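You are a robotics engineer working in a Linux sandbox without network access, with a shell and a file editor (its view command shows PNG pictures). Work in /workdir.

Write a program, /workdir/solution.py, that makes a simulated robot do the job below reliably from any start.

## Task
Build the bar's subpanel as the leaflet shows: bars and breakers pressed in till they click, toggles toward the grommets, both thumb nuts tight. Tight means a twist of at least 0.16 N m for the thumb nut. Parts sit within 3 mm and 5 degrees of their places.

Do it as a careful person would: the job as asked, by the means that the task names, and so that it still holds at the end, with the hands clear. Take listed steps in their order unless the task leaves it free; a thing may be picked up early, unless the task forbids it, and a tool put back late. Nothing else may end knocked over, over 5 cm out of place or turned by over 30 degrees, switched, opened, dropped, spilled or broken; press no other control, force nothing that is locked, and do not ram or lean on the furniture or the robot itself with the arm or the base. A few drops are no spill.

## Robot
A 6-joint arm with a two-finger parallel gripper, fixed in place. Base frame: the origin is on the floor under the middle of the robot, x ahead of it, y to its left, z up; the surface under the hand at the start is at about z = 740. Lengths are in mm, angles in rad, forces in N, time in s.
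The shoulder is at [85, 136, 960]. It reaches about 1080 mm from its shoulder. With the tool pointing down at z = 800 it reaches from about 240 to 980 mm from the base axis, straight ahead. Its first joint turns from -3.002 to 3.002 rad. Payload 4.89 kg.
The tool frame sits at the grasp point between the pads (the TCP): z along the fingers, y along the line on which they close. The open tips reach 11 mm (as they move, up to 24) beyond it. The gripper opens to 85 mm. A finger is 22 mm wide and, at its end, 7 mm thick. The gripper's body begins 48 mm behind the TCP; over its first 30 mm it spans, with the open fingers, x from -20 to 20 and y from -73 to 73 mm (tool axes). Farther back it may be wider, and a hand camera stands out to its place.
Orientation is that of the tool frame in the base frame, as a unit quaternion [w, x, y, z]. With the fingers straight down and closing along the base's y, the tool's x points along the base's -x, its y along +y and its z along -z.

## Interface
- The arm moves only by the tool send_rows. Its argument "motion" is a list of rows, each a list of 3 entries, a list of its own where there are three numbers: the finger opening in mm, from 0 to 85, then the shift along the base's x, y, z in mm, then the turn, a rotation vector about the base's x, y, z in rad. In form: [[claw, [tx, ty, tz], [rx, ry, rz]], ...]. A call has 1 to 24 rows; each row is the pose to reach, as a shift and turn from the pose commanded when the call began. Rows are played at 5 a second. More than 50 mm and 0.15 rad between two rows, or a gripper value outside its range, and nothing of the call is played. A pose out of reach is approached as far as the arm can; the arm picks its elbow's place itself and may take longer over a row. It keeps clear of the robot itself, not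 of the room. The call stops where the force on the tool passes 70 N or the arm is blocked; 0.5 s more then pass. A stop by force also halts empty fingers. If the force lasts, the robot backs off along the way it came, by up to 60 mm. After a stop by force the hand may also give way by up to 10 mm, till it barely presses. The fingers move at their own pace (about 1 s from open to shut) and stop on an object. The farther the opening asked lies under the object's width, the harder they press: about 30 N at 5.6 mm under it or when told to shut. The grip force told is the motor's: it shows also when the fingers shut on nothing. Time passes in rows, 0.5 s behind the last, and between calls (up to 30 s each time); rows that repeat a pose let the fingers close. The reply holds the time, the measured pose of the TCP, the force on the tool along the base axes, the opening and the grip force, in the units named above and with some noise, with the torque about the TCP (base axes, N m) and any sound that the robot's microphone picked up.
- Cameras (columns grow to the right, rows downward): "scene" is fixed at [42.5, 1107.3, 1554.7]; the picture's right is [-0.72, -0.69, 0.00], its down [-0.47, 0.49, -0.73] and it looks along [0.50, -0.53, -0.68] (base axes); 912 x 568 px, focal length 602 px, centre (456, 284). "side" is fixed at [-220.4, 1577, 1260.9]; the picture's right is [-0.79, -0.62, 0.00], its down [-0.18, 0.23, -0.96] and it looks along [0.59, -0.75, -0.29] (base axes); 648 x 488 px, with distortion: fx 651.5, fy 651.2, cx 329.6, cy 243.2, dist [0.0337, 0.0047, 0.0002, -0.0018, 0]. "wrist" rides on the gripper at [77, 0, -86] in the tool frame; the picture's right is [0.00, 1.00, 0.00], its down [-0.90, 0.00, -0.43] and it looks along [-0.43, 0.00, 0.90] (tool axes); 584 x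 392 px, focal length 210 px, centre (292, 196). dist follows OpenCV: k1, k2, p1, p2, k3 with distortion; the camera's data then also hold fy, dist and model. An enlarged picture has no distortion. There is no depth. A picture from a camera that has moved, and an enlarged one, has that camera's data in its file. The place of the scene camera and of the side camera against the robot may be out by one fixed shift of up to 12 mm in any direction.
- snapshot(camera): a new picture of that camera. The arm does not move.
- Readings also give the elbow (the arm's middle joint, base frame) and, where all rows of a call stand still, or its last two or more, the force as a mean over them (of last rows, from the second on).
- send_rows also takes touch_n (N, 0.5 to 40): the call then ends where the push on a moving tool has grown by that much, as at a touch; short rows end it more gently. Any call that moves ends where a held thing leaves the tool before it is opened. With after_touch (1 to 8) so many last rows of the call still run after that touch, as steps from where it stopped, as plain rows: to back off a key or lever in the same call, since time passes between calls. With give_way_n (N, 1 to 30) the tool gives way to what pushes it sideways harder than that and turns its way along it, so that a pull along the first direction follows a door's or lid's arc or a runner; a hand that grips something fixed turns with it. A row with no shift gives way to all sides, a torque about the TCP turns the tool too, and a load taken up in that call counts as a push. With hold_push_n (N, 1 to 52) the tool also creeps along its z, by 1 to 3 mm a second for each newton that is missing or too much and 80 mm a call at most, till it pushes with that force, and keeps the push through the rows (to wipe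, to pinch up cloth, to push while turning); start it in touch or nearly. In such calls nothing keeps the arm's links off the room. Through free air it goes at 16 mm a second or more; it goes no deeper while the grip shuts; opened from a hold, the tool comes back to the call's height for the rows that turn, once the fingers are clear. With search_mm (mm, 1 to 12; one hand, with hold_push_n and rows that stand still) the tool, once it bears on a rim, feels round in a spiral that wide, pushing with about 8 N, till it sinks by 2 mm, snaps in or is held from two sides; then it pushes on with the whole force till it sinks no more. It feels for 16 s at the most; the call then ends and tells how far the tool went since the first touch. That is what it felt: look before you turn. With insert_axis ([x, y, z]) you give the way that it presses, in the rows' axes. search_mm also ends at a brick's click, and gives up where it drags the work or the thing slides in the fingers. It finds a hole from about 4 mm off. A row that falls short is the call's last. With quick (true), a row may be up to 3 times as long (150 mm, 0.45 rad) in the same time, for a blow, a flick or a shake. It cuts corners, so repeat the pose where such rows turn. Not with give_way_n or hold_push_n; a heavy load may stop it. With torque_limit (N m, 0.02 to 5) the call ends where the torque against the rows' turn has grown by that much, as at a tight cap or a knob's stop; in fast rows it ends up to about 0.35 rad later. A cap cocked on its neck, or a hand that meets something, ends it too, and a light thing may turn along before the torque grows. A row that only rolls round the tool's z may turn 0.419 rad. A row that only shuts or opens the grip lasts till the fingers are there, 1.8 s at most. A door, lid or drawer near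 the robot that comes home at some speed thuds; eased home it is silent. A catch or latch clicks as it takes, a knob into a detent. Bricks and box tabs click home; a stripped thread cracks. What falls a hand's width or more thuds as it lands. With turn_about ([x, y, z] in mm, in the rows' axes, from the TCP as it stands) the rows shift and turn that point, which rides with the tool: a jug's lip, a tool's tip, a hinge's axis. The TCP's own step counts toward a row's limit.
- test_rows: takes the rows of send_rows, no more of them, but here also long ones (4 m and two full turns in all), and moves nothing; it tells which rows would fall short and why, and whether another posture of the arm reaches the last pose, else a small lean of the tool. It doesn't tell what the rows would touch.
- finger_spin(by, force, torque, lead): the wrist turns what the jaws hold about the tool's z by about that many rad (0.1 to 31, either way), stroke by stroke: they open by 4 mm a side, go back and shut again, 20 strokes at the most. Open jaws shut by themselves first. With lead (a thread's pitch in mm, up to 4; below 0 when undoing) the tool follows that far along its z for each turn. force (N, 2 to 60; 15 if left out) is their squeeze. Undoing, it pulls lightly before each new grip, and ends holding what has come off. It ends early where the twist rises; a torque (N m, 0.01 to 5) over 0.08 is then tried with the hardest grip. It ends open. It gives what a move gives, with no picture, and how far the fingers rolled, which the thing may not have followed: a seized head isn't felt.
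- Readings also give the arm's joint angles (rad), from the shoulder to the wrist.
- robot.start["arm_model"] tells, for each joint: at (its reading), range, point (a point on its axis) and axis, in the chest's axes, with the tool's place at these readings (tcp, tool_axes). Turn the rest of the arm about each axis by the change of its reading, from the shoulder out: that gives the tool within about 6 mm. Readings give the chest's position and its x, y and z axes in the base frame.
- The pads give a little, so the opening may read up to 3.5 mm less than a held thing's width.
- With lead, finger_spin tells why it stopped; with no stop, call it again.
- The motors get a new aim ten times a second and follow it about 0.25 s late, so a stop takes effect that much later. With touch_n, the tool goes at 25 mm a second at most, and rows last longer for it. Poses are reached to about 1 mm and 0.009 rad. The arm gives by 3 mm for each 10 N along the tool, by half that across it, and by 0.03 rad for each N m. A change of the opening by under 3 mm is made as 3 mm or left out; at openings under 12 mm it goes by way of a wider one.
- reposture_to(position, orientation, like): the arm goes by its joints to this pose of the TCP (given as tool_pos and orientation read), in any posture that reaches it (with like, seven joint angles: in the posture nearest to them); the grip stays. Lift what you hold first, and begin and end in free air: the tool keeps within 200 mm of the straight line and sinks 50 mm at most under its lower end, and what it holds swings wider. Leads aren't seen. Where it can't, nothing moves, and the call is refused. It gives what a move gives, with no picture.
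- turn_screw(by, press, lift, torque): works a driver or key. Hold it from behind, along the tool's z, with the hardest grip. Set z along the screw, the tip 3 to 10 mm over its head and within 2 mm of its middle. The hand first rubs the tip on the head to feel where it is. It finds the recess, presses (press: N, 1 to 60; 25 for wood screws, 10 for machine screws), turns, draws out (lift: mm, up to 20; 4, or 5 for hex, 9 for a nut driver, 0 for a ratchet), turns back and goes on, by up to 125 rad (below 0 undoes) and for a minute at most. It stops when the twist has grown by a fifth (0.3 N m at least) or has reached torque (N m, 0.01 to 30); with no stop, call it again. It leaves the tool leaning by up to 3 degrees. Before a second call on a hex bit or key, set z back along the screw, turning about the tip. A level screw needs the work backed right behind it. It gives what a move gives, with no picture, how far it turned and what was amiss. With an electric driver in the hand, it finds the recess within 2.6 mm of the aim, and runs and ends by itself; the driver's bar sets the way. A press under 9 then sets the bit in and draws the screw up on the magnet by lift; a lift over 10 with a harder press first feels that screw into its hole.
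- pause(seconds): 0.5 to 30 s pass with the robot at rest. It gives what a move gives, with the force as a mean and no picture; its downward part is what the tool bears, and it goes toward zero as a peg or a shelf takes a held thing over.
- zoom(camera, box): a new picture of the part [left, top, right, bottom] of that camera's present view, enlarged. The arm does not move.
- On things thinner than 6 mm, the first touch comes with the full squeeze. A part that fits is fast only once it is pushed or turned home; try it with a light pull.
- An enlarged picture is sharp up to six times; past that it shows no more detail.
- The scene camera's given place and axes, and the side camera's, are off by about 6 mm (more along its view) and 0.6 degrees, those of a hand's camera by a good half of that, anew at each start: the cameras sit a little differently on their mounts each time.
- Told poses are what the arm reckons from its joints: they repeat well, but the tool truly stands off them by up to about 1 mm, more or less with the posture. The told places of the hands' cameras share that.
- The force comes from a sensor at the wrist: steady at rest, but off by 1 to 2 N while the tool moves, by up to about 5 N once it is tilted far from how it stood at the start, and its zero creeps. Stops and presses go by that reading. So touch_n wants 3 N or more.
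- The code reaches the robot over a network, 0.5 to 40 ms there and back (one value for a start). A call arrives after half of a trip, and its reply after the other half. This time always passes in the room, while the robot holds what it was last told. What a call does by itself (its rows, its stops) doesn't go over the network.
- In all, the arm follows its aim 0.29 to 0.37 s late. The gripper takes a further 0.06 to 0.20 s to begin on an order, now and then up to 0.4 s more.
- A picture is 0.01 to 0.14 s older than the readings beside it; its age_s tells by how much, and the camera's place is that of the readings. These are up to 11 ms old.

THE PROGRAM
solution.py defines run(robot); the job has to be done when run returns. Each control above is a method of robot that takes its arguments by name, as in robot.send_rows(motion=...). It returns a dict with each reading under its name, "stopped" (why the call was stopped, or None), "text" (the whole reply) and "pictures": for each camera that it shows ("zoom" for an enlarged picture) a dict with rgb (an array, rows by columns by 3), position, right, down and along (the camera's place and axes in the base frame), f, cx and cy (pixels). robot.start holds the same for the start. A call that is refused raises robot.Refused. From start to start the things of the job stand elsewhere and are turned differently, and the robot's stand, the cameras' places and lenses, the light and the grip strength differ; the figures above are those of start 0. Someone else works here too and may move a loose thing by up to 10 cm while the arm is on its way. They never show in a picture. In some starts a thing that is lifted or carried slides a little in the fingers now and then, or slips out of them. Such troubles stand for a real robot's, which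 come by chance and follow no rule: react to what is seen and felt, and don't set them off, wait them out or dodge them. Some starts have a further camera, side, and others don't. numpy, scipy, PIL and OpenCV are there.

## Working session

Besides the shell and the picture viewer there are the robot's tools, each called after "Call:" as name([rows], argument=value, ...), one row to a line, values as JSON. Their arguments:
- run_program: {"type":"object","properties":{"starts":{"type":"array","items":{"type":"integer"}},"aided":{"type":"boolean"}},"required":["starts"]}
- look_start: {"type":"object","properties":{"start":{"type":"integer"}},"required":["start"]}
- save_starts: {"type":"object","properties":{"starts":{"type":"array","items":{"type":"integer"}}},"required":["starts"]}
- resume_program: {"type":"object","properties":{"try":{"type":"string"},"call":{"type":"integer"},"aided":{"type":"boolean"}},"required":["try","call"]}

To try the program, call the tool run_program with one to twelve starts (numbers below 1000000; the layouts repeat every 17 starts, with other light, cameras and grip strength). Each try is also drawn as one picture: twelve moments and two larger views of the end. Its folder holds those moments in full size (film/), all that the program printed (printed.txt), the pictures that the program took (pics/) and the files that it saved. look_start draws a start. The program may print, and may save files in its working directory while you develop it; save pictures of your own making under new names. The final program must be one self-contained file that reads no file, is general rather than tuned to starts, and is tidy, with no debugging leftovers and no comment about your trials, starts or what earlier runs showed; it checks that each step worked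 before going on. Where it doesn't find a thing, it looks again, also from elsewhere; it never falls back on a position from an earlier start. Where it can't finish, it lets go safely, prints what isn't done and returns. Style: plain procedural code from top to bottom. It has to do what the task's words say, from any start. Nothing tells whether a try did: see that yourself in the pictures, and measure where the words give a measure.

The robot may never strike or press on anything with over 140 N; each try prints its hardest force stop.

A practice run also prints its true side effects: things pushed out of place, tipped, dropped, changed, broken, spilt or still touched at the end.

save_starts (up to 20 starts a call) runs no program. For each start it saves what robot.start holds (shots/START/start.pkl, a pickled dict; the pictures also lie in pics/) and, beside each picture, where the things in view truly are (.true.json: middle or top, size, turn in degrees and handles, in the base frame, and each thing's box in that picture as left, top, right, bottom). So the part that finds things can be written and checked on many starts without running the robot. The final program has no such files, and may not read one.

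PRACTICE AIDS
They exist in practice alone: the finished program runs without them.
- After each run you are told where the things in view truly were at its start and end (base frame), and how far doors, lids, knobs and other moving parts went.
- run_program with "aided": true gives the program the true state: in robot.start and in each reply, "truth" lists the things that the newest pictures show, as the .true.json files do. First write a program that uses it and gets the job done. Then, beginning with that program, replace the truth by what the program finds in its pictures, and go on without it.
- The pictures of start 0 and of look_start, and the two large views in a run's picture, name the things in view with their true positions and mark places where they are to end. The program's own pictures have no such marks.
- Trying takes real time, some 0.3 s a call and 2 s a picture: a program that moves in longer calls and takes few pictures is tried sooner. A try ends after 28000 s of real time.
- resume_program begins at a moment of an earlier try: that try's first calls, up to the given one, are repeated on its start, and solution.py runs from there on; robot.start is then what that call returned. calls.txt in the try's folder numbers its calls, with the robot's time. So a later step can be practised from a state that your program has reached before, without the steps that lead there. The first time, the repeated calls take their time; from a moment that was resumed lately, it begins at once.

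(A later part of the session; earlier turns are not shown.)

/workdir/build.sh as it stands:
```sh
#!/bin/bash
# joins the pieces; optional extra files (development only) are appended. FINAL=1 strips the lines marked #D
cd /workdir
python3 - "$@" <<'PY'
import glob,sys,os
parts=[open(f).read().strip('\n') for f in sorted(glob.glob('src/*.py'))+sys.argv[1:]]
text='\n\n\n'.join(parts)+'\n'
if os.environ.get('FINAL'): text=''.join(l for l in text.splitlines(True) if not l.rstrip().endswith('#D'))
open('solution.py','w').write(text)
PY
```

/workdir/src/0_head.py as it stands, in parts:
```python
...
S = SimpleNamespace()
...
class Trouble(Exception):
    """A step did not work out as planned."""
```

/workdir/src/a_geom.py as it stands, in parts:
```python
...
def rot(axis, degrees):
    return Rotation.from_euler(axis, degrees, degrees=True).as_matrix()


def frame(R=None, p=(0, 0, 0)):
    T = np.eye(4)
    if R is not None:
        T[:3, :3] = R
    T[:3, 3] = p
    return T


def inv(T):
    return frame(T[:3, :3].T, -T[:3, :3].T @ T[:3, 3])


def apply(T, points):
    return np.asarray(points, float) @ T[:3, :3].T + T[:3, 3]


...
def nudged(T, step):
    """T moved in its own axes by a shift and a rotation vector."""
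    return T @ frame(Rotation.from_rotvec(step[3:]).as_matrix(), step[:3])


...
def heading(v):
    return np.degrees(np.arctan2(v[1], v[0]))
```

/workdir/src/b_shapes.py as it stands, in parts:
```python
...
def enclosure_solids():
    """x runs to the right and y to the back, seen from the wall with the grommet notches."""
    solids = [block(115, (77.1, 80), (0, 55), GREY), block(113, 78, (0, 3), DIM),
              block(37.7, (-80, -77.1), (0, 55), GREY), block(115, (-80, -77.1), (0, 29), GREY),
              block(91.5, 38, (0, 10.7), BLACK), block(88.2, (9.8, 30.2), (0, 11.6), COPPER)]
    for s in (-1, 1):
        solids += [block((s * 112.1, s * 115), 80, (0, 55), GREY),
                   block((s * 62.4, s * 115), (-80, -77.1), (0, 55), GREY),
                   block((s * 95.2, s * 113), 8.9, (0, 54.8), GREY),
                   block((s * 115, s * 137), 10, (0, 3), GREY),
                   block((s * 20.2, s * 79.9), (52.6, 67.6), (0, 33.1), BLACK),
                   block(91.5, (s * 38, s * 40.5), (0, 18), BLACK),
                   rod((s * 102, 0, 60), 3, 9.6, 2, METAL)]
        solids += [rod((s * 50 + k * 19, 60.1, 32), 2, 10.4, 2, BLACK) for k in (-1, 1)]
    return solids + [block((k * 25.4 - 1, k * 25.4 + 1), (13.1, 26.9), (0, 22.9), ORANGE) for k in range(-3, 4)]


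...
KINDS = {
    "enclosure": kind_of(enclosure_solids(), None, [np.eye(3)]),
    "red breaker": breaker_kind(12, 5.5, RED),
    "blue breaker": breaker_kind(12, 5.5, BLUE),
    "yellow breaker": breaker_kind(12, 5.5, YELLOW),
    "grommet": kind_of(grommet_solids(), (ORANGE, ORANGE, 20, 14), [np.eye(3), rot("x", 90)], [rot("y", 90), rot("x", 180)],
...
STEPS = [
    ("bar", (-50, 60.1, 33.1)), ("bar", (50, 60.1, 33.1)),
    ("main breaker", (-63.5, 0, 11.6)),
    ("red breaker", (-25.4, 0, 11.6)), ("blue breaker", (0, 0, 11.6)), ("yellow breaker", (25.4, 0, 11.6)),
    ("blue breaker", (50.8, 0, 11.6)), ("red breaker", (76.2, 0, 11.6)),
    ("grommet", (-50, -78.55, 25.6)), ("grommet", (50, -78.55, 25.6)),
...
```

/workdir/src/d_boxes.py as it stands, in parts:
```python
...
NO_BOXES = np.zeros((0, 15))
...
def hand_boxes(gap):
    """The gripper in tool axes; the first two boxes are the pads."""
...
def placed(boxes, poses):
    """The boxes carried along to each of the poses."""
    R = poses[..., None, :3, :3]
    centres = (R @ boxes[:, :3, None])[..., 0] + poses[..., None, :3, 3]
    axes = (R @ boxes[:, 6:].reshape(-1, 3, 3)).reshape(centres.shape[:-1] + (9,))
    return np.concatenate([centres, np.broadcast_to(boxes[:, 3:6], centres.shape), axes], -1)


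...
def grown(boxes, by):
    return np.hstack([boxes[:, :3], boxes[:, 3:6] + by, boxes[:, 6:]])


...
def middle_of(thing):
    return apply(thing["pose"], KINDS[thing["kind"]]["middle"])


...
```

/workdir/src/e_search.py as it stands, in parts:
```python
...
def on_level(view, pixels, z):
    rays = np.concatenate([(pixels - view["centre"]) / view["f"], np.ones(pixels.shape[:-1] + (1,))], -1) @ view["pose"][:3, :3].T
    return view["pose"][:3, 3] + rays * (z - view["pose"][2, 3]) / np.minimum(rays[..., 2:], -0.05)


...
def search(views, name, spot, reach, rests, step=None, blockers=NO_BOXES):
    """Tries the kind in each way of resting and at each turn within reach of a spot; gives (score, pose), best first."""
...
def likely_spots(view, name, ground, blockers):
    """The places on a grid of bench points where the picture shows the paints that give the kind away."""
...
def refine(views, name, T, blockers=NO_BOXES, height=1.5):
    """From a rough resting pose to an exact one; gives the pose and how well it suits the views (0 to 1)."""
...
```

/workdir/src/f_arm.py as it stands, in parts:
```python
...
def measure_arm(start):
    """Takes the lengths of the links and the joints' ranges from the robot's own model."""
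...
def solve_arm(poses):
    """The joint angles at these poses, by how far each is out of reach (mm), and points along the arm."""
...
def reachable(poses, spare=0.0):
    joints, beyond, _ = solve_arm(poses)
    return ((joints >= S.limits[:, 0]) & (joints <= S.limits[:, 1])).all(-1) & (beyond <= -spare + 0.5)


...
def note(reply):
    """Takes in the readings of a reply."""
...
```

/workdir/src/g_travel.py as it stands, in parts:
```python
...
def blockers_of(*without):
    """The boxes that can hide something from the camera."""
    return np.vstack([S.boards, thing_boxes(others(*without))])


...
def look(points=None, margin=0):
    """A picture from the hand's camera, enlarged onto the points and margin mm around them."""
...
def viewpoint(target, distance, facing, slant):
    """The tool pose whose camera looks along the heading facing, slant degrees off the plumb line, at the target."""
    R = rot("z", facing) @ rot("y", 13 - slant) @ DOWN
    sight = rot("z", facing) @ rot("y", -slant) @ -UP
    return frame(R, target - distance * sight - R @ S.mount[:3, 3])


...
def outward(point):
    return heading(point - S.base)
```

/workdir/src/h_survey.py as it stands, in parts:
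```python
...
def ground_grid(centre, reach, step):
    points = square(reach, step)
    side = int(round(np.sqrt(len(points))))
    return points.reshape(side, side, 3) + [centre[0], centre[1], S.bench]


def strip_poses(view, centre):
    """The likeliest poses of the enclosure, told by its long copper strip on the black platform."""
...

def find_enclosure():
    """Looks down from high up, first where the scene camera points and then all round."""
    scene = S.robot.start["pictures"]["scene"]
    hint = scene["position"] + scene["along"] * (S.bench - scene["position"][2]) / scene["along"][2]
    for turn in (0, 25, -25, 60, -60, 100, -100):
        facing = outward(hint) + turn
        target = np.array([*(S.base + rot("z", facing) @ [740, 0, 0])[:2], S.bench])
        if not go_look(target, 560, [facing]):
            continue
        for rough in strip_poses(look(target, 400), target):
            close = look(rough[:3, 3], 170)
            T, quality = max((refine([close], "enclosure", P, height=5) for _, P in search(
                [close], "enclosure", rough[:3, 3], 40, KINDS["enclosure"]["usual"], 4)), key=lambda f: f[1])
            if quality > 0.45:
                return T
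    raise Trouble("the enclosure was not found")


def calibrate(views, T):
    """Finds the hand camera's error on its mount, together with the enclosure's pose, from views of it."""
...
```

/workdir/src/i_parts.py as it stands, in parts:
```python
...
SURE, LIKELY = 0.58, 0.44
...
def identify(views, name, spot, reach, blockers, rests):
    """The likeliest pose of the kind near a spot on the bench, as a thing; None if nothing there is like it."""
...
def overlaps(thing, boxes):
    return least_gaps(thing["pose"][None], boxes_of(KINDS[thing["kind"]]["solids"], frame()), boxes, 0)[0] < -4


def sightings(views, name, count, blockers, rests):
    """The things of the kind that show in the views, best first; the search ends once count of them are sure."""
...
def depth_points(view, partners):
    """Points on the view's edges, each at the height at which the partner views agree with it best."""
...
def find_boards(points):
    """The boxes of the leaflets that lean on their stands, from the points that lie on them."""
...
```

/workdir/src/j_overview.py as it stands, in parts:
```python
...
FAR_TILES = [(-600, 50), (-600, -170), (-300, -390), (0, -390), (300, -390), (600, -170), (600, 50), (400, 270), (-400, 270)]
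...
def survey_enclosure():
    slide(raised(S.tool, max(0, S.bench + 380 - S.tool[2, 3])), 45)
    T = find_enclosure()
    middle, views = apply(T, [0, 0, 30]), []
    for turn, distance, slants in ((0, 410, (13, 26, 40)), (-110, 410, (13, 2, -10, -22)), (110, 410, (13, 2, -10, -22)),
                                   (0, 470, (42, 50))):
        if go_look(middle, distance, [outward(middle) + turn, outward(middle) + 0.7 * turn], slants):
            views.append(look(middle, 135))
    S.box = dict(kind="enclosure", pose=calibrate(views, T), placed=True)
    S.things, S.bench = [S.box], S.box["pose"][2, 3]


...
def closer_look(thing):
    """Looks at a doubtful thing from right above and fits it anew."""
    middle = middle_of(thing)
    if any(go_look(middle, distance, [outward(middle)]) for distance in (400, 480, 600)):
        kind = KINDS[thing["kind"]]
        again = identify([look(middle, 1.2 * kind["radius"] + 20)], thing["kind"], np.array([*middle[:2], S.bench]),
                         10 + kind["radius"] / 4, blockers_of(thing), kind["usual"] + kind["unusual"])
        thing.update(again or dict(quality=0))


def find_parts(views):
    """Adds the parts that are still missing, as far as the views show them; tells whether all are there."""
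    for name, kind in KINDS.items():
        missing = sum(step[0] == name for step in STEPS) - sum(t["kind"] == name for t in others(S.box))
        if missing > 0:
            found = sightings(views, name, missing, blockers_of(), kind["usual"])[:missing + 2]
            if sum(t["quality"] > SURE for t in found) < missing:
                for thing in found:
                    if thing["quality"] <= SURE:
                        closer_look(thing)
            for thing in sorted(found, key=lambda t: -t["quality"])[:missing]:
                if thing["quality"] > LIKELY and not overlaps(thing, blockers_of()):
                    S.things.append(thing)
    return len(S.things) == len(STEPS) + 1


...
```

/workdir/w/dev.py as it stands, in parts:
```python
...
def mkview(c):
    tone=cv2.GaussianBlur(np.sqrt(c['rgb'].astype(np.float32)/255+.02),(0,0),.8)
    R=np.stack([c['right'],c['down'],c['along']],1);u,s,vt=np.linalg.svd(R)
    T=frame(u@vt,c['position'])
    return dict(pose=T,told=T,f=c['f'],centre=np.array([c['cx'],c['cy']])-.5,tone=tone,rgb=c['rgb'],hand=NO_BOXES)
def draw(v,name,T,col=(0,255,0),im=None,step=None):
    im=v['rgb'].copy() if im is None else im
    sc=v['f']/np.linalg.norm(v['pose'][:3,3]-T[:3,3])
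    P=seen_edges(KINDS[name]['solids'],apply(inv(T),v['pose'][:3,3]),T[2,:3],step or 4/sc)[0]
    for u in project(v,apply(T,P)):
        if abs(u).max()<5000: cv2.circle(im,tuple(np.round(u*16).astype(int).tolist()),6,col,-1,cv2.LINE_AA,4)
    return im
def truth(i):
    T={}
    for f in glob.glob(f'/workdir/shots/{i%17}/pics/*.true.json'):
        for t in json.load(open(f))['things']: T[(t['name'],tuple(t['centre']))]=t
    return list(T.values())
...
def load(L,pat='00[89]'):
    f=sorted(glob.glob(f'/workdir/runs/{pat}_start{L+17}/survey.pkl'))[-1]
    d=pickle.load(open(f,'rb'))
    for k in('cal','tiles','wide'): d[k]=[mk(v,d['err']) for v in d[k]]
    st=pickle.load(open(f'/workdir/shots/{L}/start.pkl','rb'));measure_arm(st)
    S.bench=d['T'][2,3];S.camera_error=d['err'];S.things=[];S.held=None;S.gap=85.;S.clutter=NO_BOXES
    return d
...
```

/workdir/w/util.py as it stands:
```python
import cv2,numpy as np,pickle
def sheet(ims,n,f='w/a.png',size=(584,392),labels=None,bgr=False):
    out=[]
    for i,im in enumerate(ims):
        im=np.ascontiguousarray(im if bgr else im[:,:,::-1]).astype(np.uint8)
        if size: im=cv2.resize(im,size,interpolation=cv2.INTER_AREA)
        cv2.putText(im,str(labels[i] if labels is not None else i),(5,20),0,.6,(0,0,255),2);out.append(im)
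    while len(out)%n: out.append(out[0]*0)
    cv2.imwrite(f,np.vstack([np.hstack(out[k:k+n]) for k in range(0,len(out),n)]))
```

View /workdir/w/a.png

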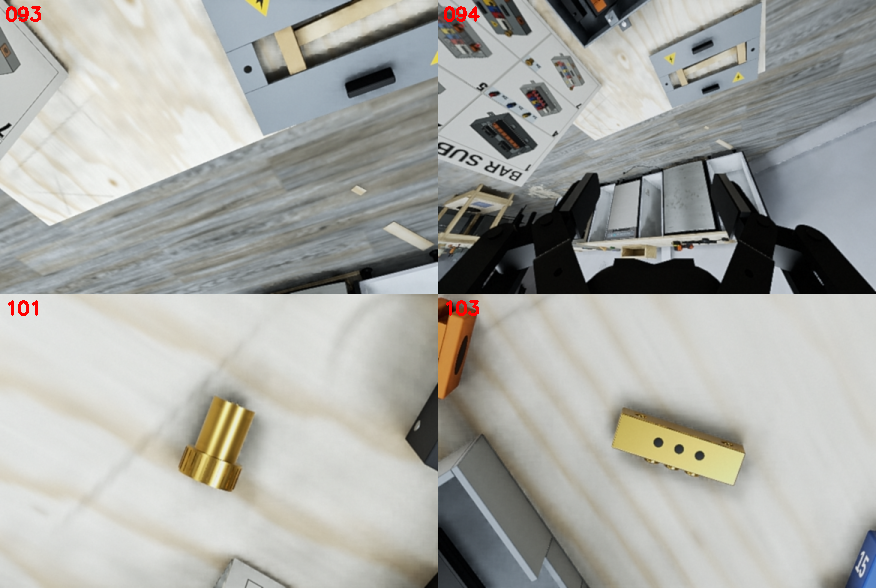

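```bash
cd /workdir && cat >> w/dev.py <<'E'
def pic(f,gap=85):
    c=json.load(open(f[:-4]+'.json'));c['rgb']=cv2.imread(f)[...,::-1].copy()
    v=mkview(c);v['tool']=v['told']@inv(S.mount);v['hand']=placed(hand_boxes(gap),v['tool']);v['pose']=nudged(v['told'],S.camera_error);return v
def fresh(L):
    st=pickle.load(open(f'/workdir/shots/{L%17}/start.pkl','rb'));measure_arm(st);note(st)
    S.camera_error=np.zeros(6);S.lens=mkview(st['pictures']['wrist']);S.mount=inv(S.tool)@S.lens['pose'];S.bench=740.;S.things=[];S.held=None;S.gap=85.;S.clutter=NO_BOXES;S.boards=NO_BOXES
    S.chance=np.random.default_rng(0);S.variety=0
def say(*w): print(*[np.round(x,2) if isinstance(x,(float,np.ndarray,np.floating)) else x for x in w])
def shot(*a): pass
E
cat > w/t10.py <<'E'
from dev import *
import dev
fresh(7)
fs=sorted(glob.glob('runs/011*/pics/*_zoom.png'));num=lambda f:int(f[-12:-9])
cal=[pic(f) for f in fs if num(f) in(8,11,17,20)]
for v in cal: print(v['f'],v['told'][:3,3])
tr=truth(7);e=[t for t in tr if 'enclos' in t['name'] or 'box' in t['name']];print(e)
v=pic(fs[0]);T=strip_poses(v,on_level(v,v['centre'],740))[0]
T=calibrate(cal,T);print(T,S.camera_error)
S.box=dict(kind='enclosure',pose=T,placed=True);S.things=[S.box];S.bench=T[2,3]
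V=[pic(f) for f in fs if 22<=num(f)<=98];G=[V[k:k+4] for k in range(0,len(V),4)]
pts=np.zeros((0,3))
for g in G:
    nearest = sorted((h[1] for h in G), key=lambda v: np.linalg.norm(v["pose"][:3, 3] - g[1]["pose"][:3, 3]))
    pts=np.vstack([pts,depth_points(g[1],g[2:]+nearest[1:4])])
S.boards=find_boards(pts);views=[v for g in G for v in g[:2]]
pickle.dump((views,S.box,S.boards,pts,S.camera_error),open('w/r11.pkl','wb'))
for name,kind in KINDS.items():
    missing = sum(step[0] == name for step in STEPS)
    if missing:
        found=sightings(views,name,missing,blockers_of(),kind['usual'])
        print(name,[(round(t['quality'],2),middle_of(t).round().tolist()) for t in found])
        S.things+=[t for t in found[:missing] if t['quality']>LIKELY]
print([(t['name'],t['centre']) for t in tr])
E
OMP_NUM_THREADS=1 python3 w/t10.py
```

```text
579.9 [ 451.6  465.8 1169.5]
581.2 [ 466.3  614.  1169.5]
579.9 [ 595.7  503.8 1170.5]
664.6 [ 308.6  296.1 1119.2]
[]
[[  0.01  -1.    -0.   554.11]
 [  1.     0.01   0.   573.69]
 [ -0.    -0.     1.   740.18]
 [  0.     0.     0.     1.  ]] [ 0.01  0.23  1.25 -0.   -0.   -0.  ]
red breaker [(np.float64(0.81), [320.0, 314.0, 752.0])]
blue breaker [(np.float64(0.84), [376.0, 202.0, 753.0]), (np.float64(0.79), [313.0, 616.0, 752.0])]
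yellow breaker [(np.float64(0.71), [534.0, 407.0, 776.0])]
grommet [(np.float64(0.67), [423.0, 422.0, 755.0]), (np.float64(0.6), [334.0, 407.0, 754.0])]
cover [(np.float64(0.59), [390.0, 863.0, 762.0])]
main breaker [(np.float64(0.83), [503.0, 274.0, 765.0])]
thumb nut [(np.float64(0.59), [408.0, 362.0, 750.0]), (np.float64(0.56), [610.0, 331.0, 751.0]), (np.float64(0.38), [372.0, 498.0, 752.0])]
bar [(np.float64(0.63), [366.0, 506.0, 748.0]), (np.float64(0.61), [408.0, 632.0, 746.0])]
[('cable grommet', [425.0, 423.0, 755.0]), ('cable grommet', [336.0, 408.0, 755.0]), ('subpanel cover', [392.0, 864.0, 762.0]), ('main breaker', [504.0, 275.0, 765.0]), ('red breaker', [625.0, 482.0, 774.0]), ('blue breaker', [378.0, 203.0, 752.0]), ('yellow breaker', [535.0, 409.0, 774.0]), ('blue breaker', [314.0, 617.0, 752.0]), ('red breaker', [321.0, 316.0, 752.0]), ('neutral bar', [409.0, 633.0, 746.0]), ('ground bar', [367.0, 508.0, 746.0]), ('thumb nut', [611.0, 333.0, 751.0]), ('thumb nut', [409.0, 363.0, 751.0]), ('green plug', [602.0, 127.0, 746.0]), ('blue plug', [629.0, 72.0, 746.0]), ('red plug', [575.0, 17.0, 746.0])]
```

```bash
cd /workdir && cat > w/t11.py <<'E'
from dev import *
fresh(7)
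views,S.box,S.boards,pts,S.camera_error=pickle.load(open('w/r11.pkl','rb'));S.things=[S.box]
print(S.boards[:,:6])
bl=blockers_of()
for v in views:
    if v['f']>1.2*S.lens['f']:
        c=on_level(v,np.array(v['rgb'].shape[1::-1])/2,S.bench)
        print([(round(float(s),3),p[:2].round().tolist()) for s,p in likely_spots(v,'red breaker',ground_grid(c,300,2),grown(bl,2))],[(round(float(s),3),p[:2].round().tolist()) for s,p in likely_spots(v,'red breaker',ground_grid(c,300,2),NO_BOXES) if np.linalg.norm(p[:2]-[625,482])<60])
t=identify(views,'red breaker',np.array([625,482,740.]),35,bl,KINDS['red breaker']['usual']);print(t,overlaps(t,bl))
E
OMP_NUM_THREADS=1 python3 w/t11.py
```

```text
[[ 742.8   572.65  864.76  215.72  149.5    21.  ]
 [ 808.    572.65  825.18  215.72   50.     85.  ]
 [ 746.8  -106.9   864.76  224.46  149.5    21.  ]
 [ 812.   -106.9   825.18  224.46   50.     85.  ]]
[] []
[] []
[] []
[(0.157, [316.0, 303.0])] []
[(0.005, [552.0, -44.0]), (0.01, [562.0, 20.0]), (0.225, [316.0, 302.0])] []
[(0.006, [568.0, 19.0])] []
[(0.017, [532.0, 491.0]), (0.027, [534.0, 593.0])] [(0.303, [634.0, 475.0])]
[(0.008, [533.0, 648.0])] [(0.179, [633.0, 478.0])]
[] []
[] []
{'kind': 'red breaker', 'pose': array([[  0.99,   0.11,  -0.  , 623.95],
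       [ -0.11,   0.99,   0.  , 479.84],
       [  0.  ,  -0.  ,   1.  , 740.98],
       [  0.  ,   0.  ,   0.  ,   1.  ]]), 'quality': np.float64(0.6588235709728026), 'placed': False} True
```

```bash
cd /workdir && python3 - <<'E'
s=open('w/t10.py').read()
s=s.replace("T=calibrate(cal,T)","""close=pic(fs[1]);r=[refine([close],'enclosure',P,height=5) for _,P in search([close],'enclosure',T[:3,3],40,KINDS['enclosure']['usual'],4)];print([(q,P[:2,3],heading(P[:3,0])) for P,q in r]);T=max(r,key=lambda f:f[1])[0]
T=calibrate(cal,T)""")
open('w/t10.py','w').write(s)
E
OMP_NUM_THREADS=1 python3 w/t10.py | head -20; OMP_NUM_THREADS=1 python3 w/t11.py | tail -9
```

```text
579.9 [ 451.6  465.8 1169.5]
581.2 [ 466.3  614.  1169.5]
579.9 [ 595.7  503.8 1170.5]
664.6 [ 308.6  296.1 1119.2]
[]
[(np.float64(0.44060481731561296), array([512.99, 536.03]), np.float64(-90.23788405554353)), (np.float64(0.2571109069652453), array([521.39, 531.57]), np.float64(-107.42986269104534))]
[[ -0.     1.     0.   514.04]
 [ -1.    -0.     0.   535.59]
 [  0.    -0.     1.   740.19]
 [  0.     0.     0.     1.  ]] [-0.07  0.45  1.15 -0.    0.   -0.  ]
red breaker [(np.float64(0.81), [320.0, 315.0, 753.0]), (np.float64(0.66), [624.0, 480.0, 775.0])]
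blue breaker [(np.float64(0.84), [376.0, 202.0, 753.0]), (np.float64(0.8), [313.0, 616.0, 752.0])]
yellow breaker [(np.float64(0.73), [534.0, 408.0, 776.0])]
grommet [(np.float64(0.6), [334.0, 407.0, 754.0])]
cover [(np.float64(0.59), [390.0, 863.0, 762.0])]
main breaker [(np.float64(0.83), [503.0, 274.0, 765.0])]
thumb nut [(np.float64(0.59), [408.0, 362.0, 750.0]), (np.float64(0.55), [610.0, 332.0, 751.0]), (np.float64(0.38), [372.0, 499.0, 752.0])]
bar [(np.float64(0.63), [367.0, 506.0, 748.0]), (np.float64(0.61), [408.0, 632.0, 746.0])]
[('cable grommet', [425.0, 423.0, 755.0]), ('cable grommet', [336.0, 408.0, 755.0]), ('subpanel cover', [392.0, 864.0, 762.0]), ('main breaker', [504.0, 275.0, 765.0]), ('red breaker', [625.0, 482.0, 774.0]), ('blue breaker', [378.0, 203.0, 752.0]), ('yellow breaker', [535.0, 409.0, 774.0]), ('blue breaker', [314.0, 617.0, 752.0]), ('red breaker', [321.0, 316.0, 752.0]), ('neutral bar', [409.0, 633.0, 746.0]), ('ground bar', [367.0, 508.0, 746.0]), ('thumb nut', [611.0, 333.0, 751.0]), ('thumb nut', [409.0, 363.0, 751.0]), ('green plug', [602.0, 127.0, 746.0]), ('blue plug', [629.0, 72.0, 746.0]), ('red plug', [575.0, 17.0, 746.0])]
[(0.006, [568.0, 19.0])] []
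[(0.303, [634.0, 475.0]), (0.017, [532.0, 491.0]), (0.027, [534.0, 595.0])] [(0.303, [634.0, 475.0])]
[(0.179, [633.0, 478.0])] [(0.179, [633.0, 478.0])]
[] []
[] []
{'kind': 'red breaker', 'pose': array([[  0.99,   0.11,  -0.  , 624.18],
       [ -0.11,   0.99,  -0.  , 480.17],
       [  0.  ,   0.  ,   1.  , 741.11],
       [  0.  ,   0.  ,   0.  ,   1.  ]]), 'quality': np.float64(0.6580454866553591), 'placed': False} False
```

```bash
cd /workdir && cat > w/t11.py <<'E'
from dev import *
d=load(7);print(d['T'])
fresh(7)
views,S.box,S.boards,pts,S.camera_error=pickle.load(open('w/r11.pkl','rb'));S.things=[S.box]
ims=[draw(pic(glob.glob('runs/011*/pics/%03d_zoom.png'%k)[0]),'enclosure',S.box['pose']) for k in(3,4,6,8,11,17)]
sheet(ims,3,labels=(3,4,6,8,11,17))
E
OMP_NUM_THREADS=1 python3 w/t11.py
```

```text
[[ -0.     1.     0.   514.04]
 [ -1.    -0.     0.   573.98]
 [  0.    -0.     1.   740.23]
 [  0.     0.     0.     1.  ]]
```

View /workdir/w/a.png

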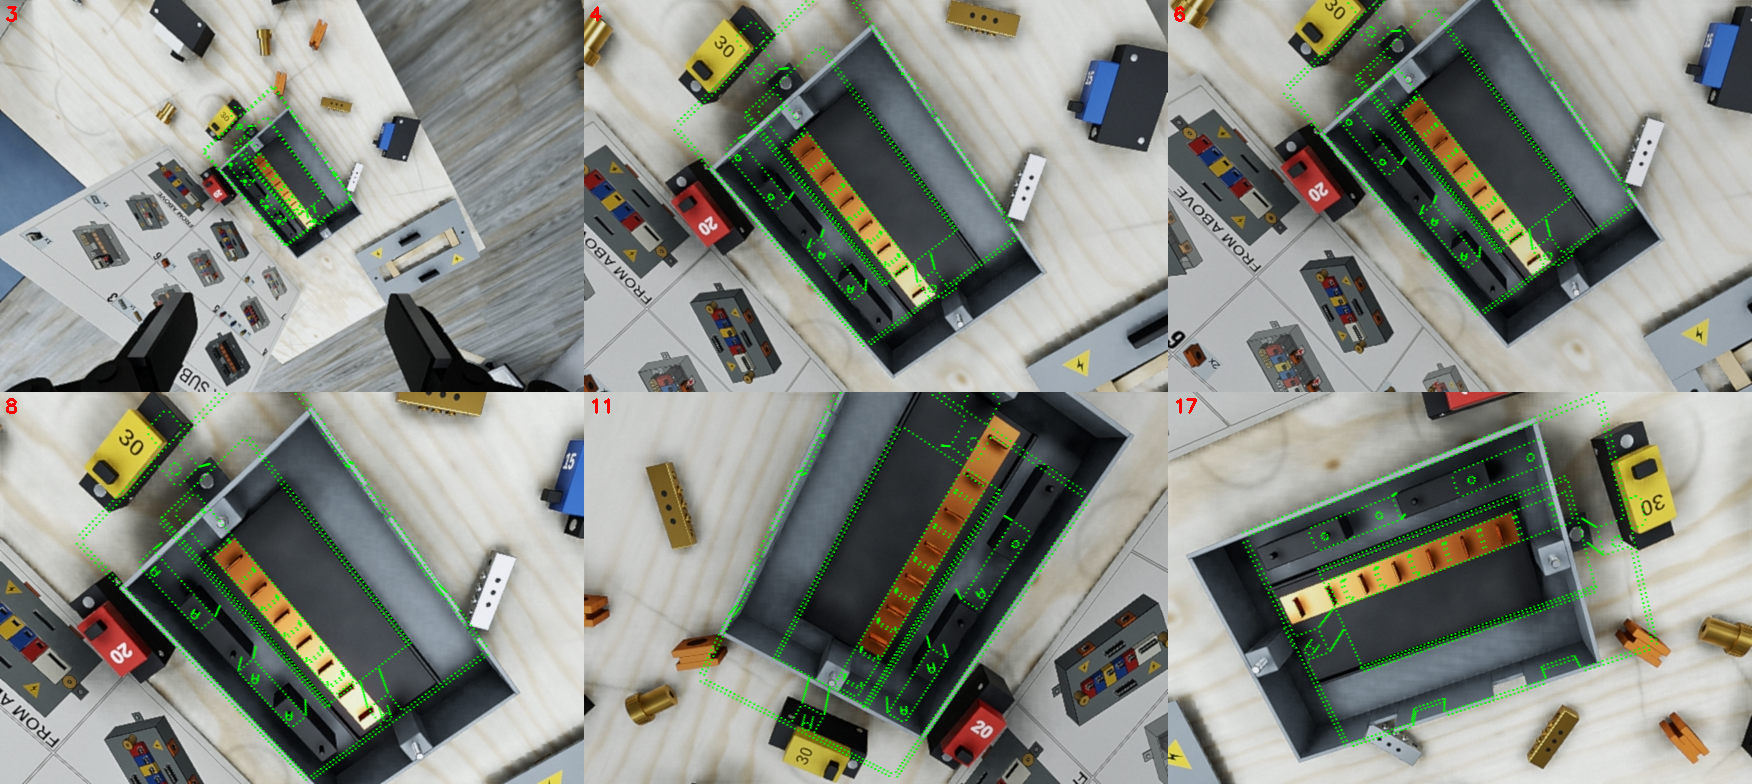

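```bash
cd /workdir && cat > w/t11.py <<'E'
from dev import *
fresh(7)
fs=sorted(glob.glob('runs/011*/pics/*_zoom.png'))
for run in sorted(glob.glob('runs/009*')+glob.glob('runs/01[01]*')+glob.glob('runs/008*')):
    fs=sorted(glob.glob(run+'/pics/*_zoom.png'))
    v=pic(fs[0]);R=strip_poses(v,on_level(v,v['centre'],740))
    if not R: print(run,'none');continue
    t0=time.time();close=pic(fs[1])
    r=[refine([close],'enclosure',P,height=5) for _,P in search([close],'enclosure',R[0][:3,3],90,KINDS['enclosure']['usual'],4)]
    print(run,len(R),R[0][:2,3].round(),round(heading(R[0][:3,0])),[(round(float(q),2),P[:2,3].round().tolist(),round(heading(P[:3,0]))) for P,q in r],round(time.time()-t0,1))
E
OMP_NUM_THREADS=1 python3 w/t11.py
```

```text
runs/008_start18 4 [ 620. -563.] 180 [(0.55, [626.0, -564.0], -180), (0.26, [625.0, -602.0], -2)] 1.0
runs/008_start19 4 [ 623. -611.] 180 [(0.54, [628.0, -615.0], -180), (0.23, [674.0, -655.0], -6)] 0.6
runs/008_start20 4 [ 621. -512.] 180 [(0.6, [623.0, -514.0], 180), (0.24, [587.0, -525.0], 156)] 0.6
runs/008_start21 4 [ 773. -382.] -136 [(0.57, [775.0, -377.0], -135), (0.26, [799.0, -406.0], 40)] 0.6
runs/008_start22 4 [ 734. -556.] 0 [(0.37, [675.0, -515.0], 179), (0.24, [674.0, -562.0], 2)] 0.7
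runs/008_start23 3 [ 673. -512.] 180 [(0.6, [678.0, -514.0], 180), (0.22, [641.0, -552.0], 12)] 0.4
runs/008_start24 4 [553. 568.] 88 [(0.45, [513.0, 535.0], -90), (0.29, [551.0, 547.0], 90)] 0.4
runs/008_start25 4 [ 836. -172.] -136 [(0.56, [840.0, -168.0], -135), (0.28, [869.0, -197.0], 47)] 0.4
runs/008_start26 4 [909. -28.] -136 [(0.57, [914.0, -28.0], -135), (0.26, [937.0, -55.0], 48)] 0.4
runs/008_start27 4 [ 676. -514.] 180 [(0.61, [674.0, -514.0], 180), (0.23, [674.0, -513.0], 150)] 0.4
runs/008_start28 4 [ 619. -520.] 180 [(0.55, [622.0, -521.0], 180), (0.25, [580.0, -525.0], 160)] 0.5
runs/008_start29 4 [ 545. -300.] -136 [(0.69, [572.0, -330.0], 45), (0.23, [593.0, -304.0], 72)] 0.4
runs/009_start17 4 [613. 617.] -88 [(0.53, [612.0, 621.0], -90), (0.24, [649.0, 593.0], 92)] 0.5
runs/009_start30 4 [654. 625.] 88 [(0.37, [616.0, 573.0], -91), (0.31, [657.0, 623.0], 89)] 0.5
runs/009_start31 4 [816. 374.] -88 [(0.54, [811.0, 375.0], -90), (0.22, [793.0, 350.0], -71)] 0.6
runs/009_start32 2 [914.  40.] -136 [(0.34, [876.0, 6.0], -135), (0.22, [944.0, 17.0], 50)] 0.6
runs/009_start33 4 [ 624. -643.] 0 [(0.58, [627.0, -604.0], -180), (0.26, [600.0, -641.0], -1)] 0.6
runs/010_start21 4 [ 773. -382.] -136 [(0.57, [775.0, -377.0], -135), (0.26, [799.0, -406.0], 40)] 0.6
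runs/010_start29 4 [ 575. -327.] 44 [(0.69, [572.0, -330.0], 45), (0.45, [572.0, -330.0], -135)] 0.5
runs/010_start30 4 [655. 625.] 88 [(0.37, [616.0, 573.0], -91), (0.31, [657.0, 623.0], 89)] 0.5
runs/010_start32 2 [914.  40.] -136 [(0.34, [876.0, 6.0], -135), (0.22, [880.0, -1.0], -119)] 0.6
runs/010_start33 4 [ 625. -642.] 0 [(0.56, [627.0, -604.0], -180), (0.27, [625.0, -640.0], -3)] 0.6
runs/011_start24 4 [553. 568.] 88 [(0.44, [513.0, 536.0], -90), (0.26, [521.0, 532.0], -107)] 0.5
```

```bash
cd /workdir && sed -i 's/(13.1, 26.9), (0, 22.9), ORANGE)/(13.1, 26.9), (0, 22.9), COPPER)/' src/b_shapes.py && cat > w/t11.py <<'E'
from dev import *
fresh(7)
for run in sorted(glob.glob('runs/009*')+glob.glob('runs/01[01]*')+glob.glob('runs/008*')):
    fs=sorted(glob.glob(run+'/pics/*_zoom.png'))
    v=pic(fs[0]);R=strip_poses(v,on_level(v,v['centre'],740))
    if not R: print(run,'none');continue
    t0=time.time();close=pic(fs[1])
    P=search([close],'enclosure',R[0][:3,3],70,KINDS['enclosure']['usual'],4)[0][1]
    r=[refine([close],'enclosure',P@frame(None,[x,0,0]),height=5) for x in range(-45,46,15)]
    print(run,len(R),[(round(float(q),2)) for P,q in r],max(r,key=lambda f:f[1])[0][:2,3].round(),round(time.time()-t0,1))
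E
OMP_NUM_THREADS=1 python3 w/t11.py
```

```text
runs/008_start18 4 [0.34, 0.34, 0.32, 0.56, 0.55, 0.39, 0.39] [ 626. -564.] 1.0
runs/008_start19 4 [0.35, 0.3, 0.39, 0.54, 0.47, 0.36, 0.38] [ 628. -615.] 0.9
runs/008_start20 4 [0.38, 0.41, 0.61, 0.61, 0.43, 0.4, 0.4] [ 623. -514.] 0.7
runs/008_start21 4 [0.33, 0.38, 0.57, 0.57, 0.48, 0.42, 0.37] [ 776. -377.] 0.9
runs/008_start22 4 [0.6, 0.43, 0.42, 0.37, 0.39, 0.34, 0.31] [ 725. -517.] 1.0
runs/008_start23 3 [0.34, 0.34, 0.6, 0.6, 0.45, 0.45, 0.36] [ 678. -514.] 0.9
runs/008_start24 4 [0.6, 0.59, 0.43, 0.45, 0.42, 0.36, 0.37] [513. 574.] 0.8
runs/008_start25 4 [0.32, 0.36, 0.57, 0.56, 0.56, 0.38, 0.36] [ 840. -168.] 0.8
runs/008_start26 4 [0.33, 0.31, 0.57, 0.57, 0.49, 0.42, 0.39] [914. -28.] 0.8
runs/008_start27 4 [0.39, 0.43, 0.62, 0.62, 0.45, 0.41, 0.42] [ 674. -514.] 0.8
runs/008_start28 4 [0.29, 0.31, 0.41, 0.54, 0.46, 0.38, 0.38] [ 622. -521.] 0.9
runs/008_start29 4 [0.4, 0.46, 0.67, 0.69, 0.64, 0.46, 0.43] [ 572. -330.] 0.8
runs/009_start17 4 [0.33, 0.29, 0.34, 0.54, 0.44, 0.33, 0.32] [612. 621.] 0.9
runs/009_start30 4 [0.53, 0.41, 0.41, 0.38, 0.35, 0.32, 0.3] [617. 624.] 0.7
runs/009_start31 4 [0.34, 0.31, 0.4, 0.54, 0.45, 0.36, 0.31] [811. 375.] 0.8
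runs/009_start32 2 [0.32, 0.31, 0.41, 0.54, 0.54, 0.33, 0.33] [917.  43.] 0.8
runs/009_start33 4 [0.28, 0.35, 0.37, 0.58, 0.57, 0.41, 0.38] [ 627. -604.] 0.7
runs/010_start21 4 [0.33, 0.37, 0.57, 0.57, 0.49, 0.42, 0.33] [ 775. -377.] 0.8
runs/010_start29 4 [0.4, 0.37, 0.69, 0.69, 0.68, 0.43, 0.46] [ 572. -330.] 0.7
runs/010_start30 4 [0.53, 0.36, 0.36, 0.38, 0.38, 0.32, 0.31] [617. 624.] 0.7
runs/010_start32 2 [0.33, 0.31, 0.41, 0.54, 0.54, 0.33, 0.33] [917.  43.] 0.7
runs/010_start33 4 [0.35, 0.35, 0.54, 0.56, 0.41, 0.41, 0.37] [ 627. -604.] 0.7
runs/011_start24 4 [0.57, 0.57, 0.43, 0.43, 0.41, 0.34, 0.25] [513. 573.] 0.8
```

```bash
cd /workdir && python3 - <<'E'
s=open('src/h_survey.py').read()
s=s.replace('''def find_enclosure():''','''def match_lengthwise(view, poses):
    """The enclosure's best pose along the length of these; its row of like stabs makes several look right."""
    return max((refine([view], "enclosure", T @ frame(None, [x, 0, 0]), height=5) for T in poses for x in range(-72, 73, 12)),
               key=lambda f: f[1])


def find_enclosure():''')
s=s.replace('''            close = look(rough[:3, 3], 170)
            T, quality = max((refine([close], "enclosure", P, height=5) for _, P in search(
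                [close], "enclosure", rough[:3, 3], 40, KINDS["enclosure"]["usual"], 4)), key=lambda f: f[1])
            if quality > 0.45:
''','''            close = look(rough[:3, 3], 190)
            found = search([close], "enclosure", rough[:3, 3], 70, KINDS["enclosure"]["usual"], 4)
            T, quality = match_lengthwise(close, [P for _, P in found])
            say("enclosure", quality)  #D
            if quality > 0.45:
''')
open('src/h_survey.py','w').write(s)
s=open('src/j_overview.py').read()
s=s.replace('''    S.box = dict(kind="enclosure", pose=calibrate(views, T), placed=True)
''','''    if not views:
        raise Trouble("the enclosure could not be seen from close by")
    S.box = dict(kind="enclosure", pose=calibrate(views, match_lengthwise(views[0], [T])[0]), placed=True)
''')
s=s.replace('''        thing.update(again or dict(quality=0))
''','''        say("closer", thing["kind"], thing["quality"], again and again["quality"])  #D
        thing.update(again or dict(quality=0))
''')
s=s.replace('''                    S.things.append(thing)
''','''                    S.things.append(thing)
            say("found", name, [t["quality"] for t in found])  #D
''')
open('src/j_overview.py','w').write(s)
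s=open('src/f_arm.py').read()
s=s.replace('''    joints, beyond, _ = solve_arm(poses)
    return ((joints >= S.limits[:, 0]) & (joints <= S.limits[:, 1])).all(-1) & (beyond <= -spare + 0.5)''','''    joints, beyond, spheres = solve_arm(poses)
    off_base = np.linalg.norm(spheres[..., :5, :2] - S.base[:2], axis=-1).min(-1) > 235
    return ((joints >= S.limits[:, 0]) & (joints <= S.limits[:, 1])).all(-1) & (beyond <= -spare + 0.5) & off_base''')
open('src/f_arm.py','w').write(s)
E
tail -8 runs/011*/calls.txt; cat runs/011*/pics/134*.json | tr -d ' \n'; cat > w/t11.py <<'E'
from dev import *
fresh(7);print(S.base)
B=frame(rot('z',-90),[514,535.6,740])
for x,y in FAR_TILES:
    p=apply(B,[x,y,0]);T=viewpoint(p,440,outward(p),13);j,b,s=solve_arm(T);print(x,y,p,T[:3,3],j,b,np.linalg.norm(s[:5,:2]-S.base[:2],axis=-1))
for L in range(17):
    d=load(L);print(L,sorted(round(np.hypot(t['centre'][0]-60,t['centre'][1])) for t in truth(L) if 'plug' not in t['name'])[:3])
E
OMP_NUM_THREADS=1 python3 w/t11.py
```

```text
111 125.0 s send_rows
112 125.0 s zoom
113 125.0 s zoom
114 126.2 s send_rows
115 126.2 s zoom
116 127.5 s send_rows
117 127.5 s zoom
118 128.8 s send_rows
{"position":[103.4,380.2,1168.8],"right":[-0.9933,0.1153,0.0026],"down":[0.1052,0.8961,0.431],"along":[0.0474,0.4285,-0.9023],"f":210.5,"cx":292.0,"cy":196.0,"age_s":0.024}[ 60.    0.  959.9]
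-600 50 [ 564.  1135.6  740. ] [ 554.27 1116.64 1082.82] [ 1.04  1.25  0.    1.25  1.57 -0.11] 384.60003200900496 [1221.14 1221.14 1221.14 1221.14 1221.14]
-600 -170 [ 344.  1135.6  740. ] [ 337.67 1115.25 1082.82] [ 1.21  1.23  0.    1.23  1.57 -0.12] 312.2915272294215 [1149.3 1149.3 1149.3 1149.3 1149.3]
-300 -390 [124.  835.6 740. ] [ 121.18  814.48 1082.82] [ 1.33  0.87  0.47  1.34  1.57 -0.16] -23.463944815080367 [816.77 816.77 816.77 816.77 816.77]
0 -390 [124.  535.6 740. ] [ 120.28  514.61 1082.82] [ 1.19  0.03  1.69  1.72  1.57 -0.26] -328.6620951145671 [518.13 518.13 518.13 518.13 518.13]
300 -390 [124.  235.6 740. ] [ 117.26  215.38 1082.82] [ 0.67 -0.81  2.2   1.39  1.57 -0.64] -651.0950222453849 [222.86 222.86 222.86 222.86 222.86]
600 -170 [344.  -64.4 740. ] [ 323.51  -58.52 1082.82] [-0.74 -0.65  2.15  1.5   1.57 -0.52] -594.8453663898439 [269.93 269.93 269.93 269.93 269.93]
600 50 [564.  -64.4 740. ] [ 543.05  -60.51 1082.82] [-0.4  -0.05  1.77  1.72  1.57 -0.28] -361.15249392779236 [486.82 486.82 486.82 486.82 486.82]
400 270 [784.  135.6 740. ] [ 762.86  132.86 1082.82] [-0.    0.52  1.06  1.58  1.57 -0.19] -126.51863950455106 [715.31 715.31 715.31 715.31 715.31]
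-400 270 [784.  935.6 740. ] [ 770.03  919.51 1082.82] [ 0.8   1.24  0.    1.24  1.57 -0.11] 324.81661831093174 [1161.74 1161.74 1161.74 1161.74 1161.74]
0 [481, 554, 589]
1 [497, 555, 580]
2 [471, 519, 628]
3 [394, 438, 503]
4 [552, 573, 621]
5 [455, 588, 631]
6 [418, 512, 545]
7 [377, 410, 493]
8 [491, 506, 581]
9 [546, 573, 596]
10 [433, 530, 542]
11 [410, 458, 564]
12 [383, 536, 607]
13 [495, 529, 547]
14 [597, 614, 666]
15 [522, 526, 594]
16 [528, 602, 613]
```

```bash
cd /workdir && sed -i 's/.min(-1) > 235/.min(-1) > 280/' src/f_arm.py && ./build.sh w/dbg.py w/exp.py && python3 -c "import solution"
```

```text
(no output)
```

Call:
run_program(starts=[24,27,20], aided=true)

```text
start 24: the program ran to its end; ended at 1290 s after 635 calls; force stops 0; side effects: none; picture: runs/012_start24/film.png
truly, at the start (base frame, mm): cable grommet middle [425.0, 423.0, 755.0], turned -141.0 degrees; cable grommet middle [336.0, 408.0, 755.0], turned 25.0 degrees; subpanel cover middle [392.0, 864.0, 762.0], turned 176.0 degrees; main breaker middle [504.0, 275.0, 765.0], turned 38.0 degrees; red breaker middle [625.0, 482.0, 774.0], turned -4.0 degrees; blue breaker middle [378.0, 203.0, 752.0], turned 96.0 degrees; yellow breaker middle [535.0, 409.0, 774.0], turned 95.0 degrees; blue breaker middle [314.0, 617.0, 752.0], turned -21.0 degrees; red breaker middle [321.0, 316.0, 752.0], turned -88.0 degrees; neutral bar middle [409.0, 633.0, 746.0], turned 36.0 degrees; ground bar middle [367.0, 508.0, 746.0], turned 131.0 degrees; thumb nut middle [611.0, 333.0, 751.0], turned -171.0 degrees; thumb nut middle [409.0, 363.0, 751.0], turned 54.0 degrees
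truly, at the end (base frame, mm): cable grommet middle [437.0, 626.0, 781.0], turned -90.0 degrees; cable grommet middle [437.0, 525.0, 781.0], turned -90.0 degrees; subpanel cover middle [516.0, 575.0, 806.0], turned -90.0 degrees; main breaker middle [515.0, 638.0, 786.0], turned -90.0 degrees; red breaker middle [515.0, 600.0, 786.0], turned -90.0 degrees; blue breaker middle [515.0, 524.0, 786.0], turned -90.0 degrees; yellow breaker middle [515.0, 550.0, 786.0], turned -90.0 degrees; blue breaker middle [515.0, 575.0, 786.0], turned -90.0 degrees; red breaker middle [515.0, 499.0, 786.0], turned -90.0 degrees; neutral bar middle [575.0, 625.0, 784.0], turned -90.0 degrees; ground bar middle [575.0, 525.0, 784.0], turned 90.0 degrees; thumb nut middle [515.0, 473.0, 816.0], turned -120.0 degrees; thumb nut middle [515.0, 677.0, 816.0], turned 0.0 degrees; subpanel leaflet middle [749.0, 575.0, 873.0], turned -90.0 degrees; green plug middle [602.0, 127.0, 746.0], turned -90.0 degrees; black plug middle [370.0, 117.0, 746.0], turned -90.0 degrees

start 27: the program crashed; ended at 121 s after 91 calls; force stops 0; side effects: none; picture: runs/012_start27/film.png
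truly, at the start (base frame, mm): cable grommet middle [834.0, -558.0, 755.0], turned -52.0 degrees; cable grommet middle [608.0, -321.0, 755.0], turned -164.0 degrees; subpanel cover middle [952.0, -470.0, 762.0], turned -86.0 degrees; main breaker middle [523.0, -362.0, 765.0], turned -38.0 degrees; red breaker middle [535.0, -466.0, 774.0], turned -3.0 degrees; blue breaker middle [355.0, -455.0, 752.0], turned 25.0 degrees; yellow breaker middle [463.0, -555.0, 752.0], turned -109.0 degrees; blue breaker middle [400.0, -726.0, 752.0], turned -81.0 degrees; red breaker middle [328.0, -340.0, 752.0], turned 146.0 degrees; neutral bar middle [420.0, -389.0, 746.0], turned -84.0 degrees; ground bar middle [635.0, -403.0, 746.0], turned -42.0 degrees; thumb nut middle [783.0, -308.0, 751.0], turned -73.0 degrees; thumb nut middle [751.0, -394.0, 751.0], turned 176.0 degrees; black plug middle [217.0, -370.0, 746.0], turned 180.0 degrees; yellow plug middle [137.0, -405.0, 746.0], turned 180.0 degrees
truly, at the end (base frame, mm): cable grommet middle [834.0, -558.0, 755.0], turned -52.0 degrees; cable grommet middle [608.0, -321.0, 755.0], turned -164.0 degrees; subpanel cover middle [952.0, -470.0, 762.0], turned -86.0 degrees; main breaker middle [523.0, -362.0, 765.0], turned -38.0 degrees; red breaker middle [535.0, -466.0, 774.0], turned -3.0 degrees; blue breaker middle [355.0, -455.0, 752.0], turned 25.0 degrees; yellow breaker middle [463.0, -555.0, 752.0], turned -109.0 degrees; blue breaker middle [400.0, -726.0, 752.0], turned -81.0 degrees; red breaker middle [328.0, -340.0, 752.0], turned 146.0 degrees; neutral bar middle [412.0, -388.0, 746.0], turned -81.0 degrees; ground bar middle [635.0, -403.0, 746.0], turned -42.0 degrees; thumb nut middle [783.0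, -308.0, 751.0], turned -73.0 degrees; thumb nut middle [751.0, -394.0, 751.0], turned 176.0 degrees; black plug middle [217.0, -370.0, 746.0], turned 180.0 degrees; yellow plug middle [137.0, -405.0, 746.0], turned 180.0 degrees; green plug middle [227.0, -602.0, 746.0], turned 180.0 degrees
Traceback (most recent call last):
  File "solution.py", line 1657, in run
    take(move)
    ~~~~^^^^^^
  File "solution.py", line 1545, in take
    slide(hover_over(target, width, load_boxes()), 15)
    ~~~~~^^^^^^^^^^^^^^^^^^^^^^^^^^^^^^^^^^^^^^^^^^^^^
  File "solution.py", line 825, in slide
    follow(line(S.tool, T, rows_needed(S.tool, T, step)), gap)
    ~~~~~~^^^^^^^^^^^^^^^^^^^^^^^^^^^^^^^^^^^^^^^^^^^^^^^^^^^^
  File "solution.py", line 811, in follow
    raise Trouble("a move was stopped: " + str(reply["stopped"]))
<run_path>.Trouble: a move was stopped: stopped in row 5: the held thing left the tool; the commanded pose is now the measured one

start 20: the program crashed; ended at 472 s after 277 calls; force stops 0; side effects: none; picture: runs/012_start20/film.png
truly, at the start (base frame, mm): cable grommet middle [594.0, -623.0, 755.0], turned 27.0 degrees; cable grommet middle [424.0, -512.0, 755.0], turned -25.0 degrees; subpanel cover middle [927.0, -404.0, 762.0], turned 84.0 degrees; main breaker middle [267.0, -335.0, 765.0], turned -169.0 degrees; red breaker middle [345.0, -414.0, 752.0], turned 47.0 degrees; blue breaker middle [468.0, -585.0, 752.0], turned -164.0 degrees; yellow breaker middle [316.0, -582.0, 752.0], turned 39.0 degrees; blue breaker middle [470.0, -367.0, 752.0], turned -159.0 degrees; red breaker middle [273.0, -475.0, 752.0], turned -144.0 degrees; neutral bar middle [766.0, -375.0, 746.0], turned 157.0 degrees; ground bar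 middle [693.0, -383.0, 746.0], turned -161.0 degrees; thumb nut middle [377.0, -302.0, 751.0], turned -90.0 degrees; thumb nut middle [478.0, -501.0, 752.0], turned -35.0 degrees; wiring chart middle [-70.0, -744.0, 873.0], turned 180.0 degrees; red plug middle [67.0, -575.0, 746.0], turned -180.0 degrees; blue plug middle [122.0, -629.0, 746.0], turned -180.0 degrees
truly, at the end (base frame, mm): cable grommet middle [594.0, -623.0, 755.0], turned 27.0 degrees; cable grommet middle [424.0, -512.0, 755.0], turned -25.0 degrees; subpanel cover middle [927.0, -404.0, 762.0], turned 84.0 degrees; main breaker middle [688.0, -515.0, 786.0], turned -180.0 degrees; red breaker middle [650.0, -515.0, 786.0], turned 180.0 degrees; blue breaker middle [468.0, -585.0, 752.0], turned -164.0 degrees; yellow breaker middle [316.0, -582.0, 752.0], turned 39.0 degrees; blue breaker middle [492.0, -374.0, 752.0], turned -18.0 degrees; red breaker middle [273.0, -475.0, 752.0], turned -144.0 degrees; neutral bar middle [675.0, -575.0, 784.0], turned 180.0 degrees; ground bar middle [575.0, -575.0, 784.0], turned 0.0 degrees; thumb nut middle [377.0, -302.0, 751.0], turned -90.0 degrees; thumb nut middle [478.0, -501.0, 752.0], turned -35.0 degrees; green plug middle [177.0, -602.0, 746.0], turned 180.0 degrees; yellow plug middle [87.0, -405.0, 746.0], turned -180.0 degrees; subpanel leaflet middle [625.0, -749.0, 873.0], turned 180.0 degrees
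Traceback (most recent call last):
  File "solution.py", line 1659, in run
    set_down(move)
    ~~~~~~~~^^^^^^
  File "solution.py", line 1559, in set_down
    travel(hover_over(move["down"] @ inv(thing["in hand"]), width, load_boxes()))
    ~~~~~~^^^^^^^^^^^^^^^^^^^^^^^^^^^^^^^^^^^^^^^^^^^^^^^^^^^^^^^^^^^^^^^^^^^^^^^
  File "solution.py", line 893, in travel
    follow(way, gap)
    ~~~~~~^^^^^^^^^^
  File "solution.py", line 811, in follow
    raise Trouble("a move was stopped: " + str(reply["stopped"]))
<run_path>.Trouble: a move was stopped: stopped in row 22: the held thing left the tool; the commanded pose is now the measured one
```

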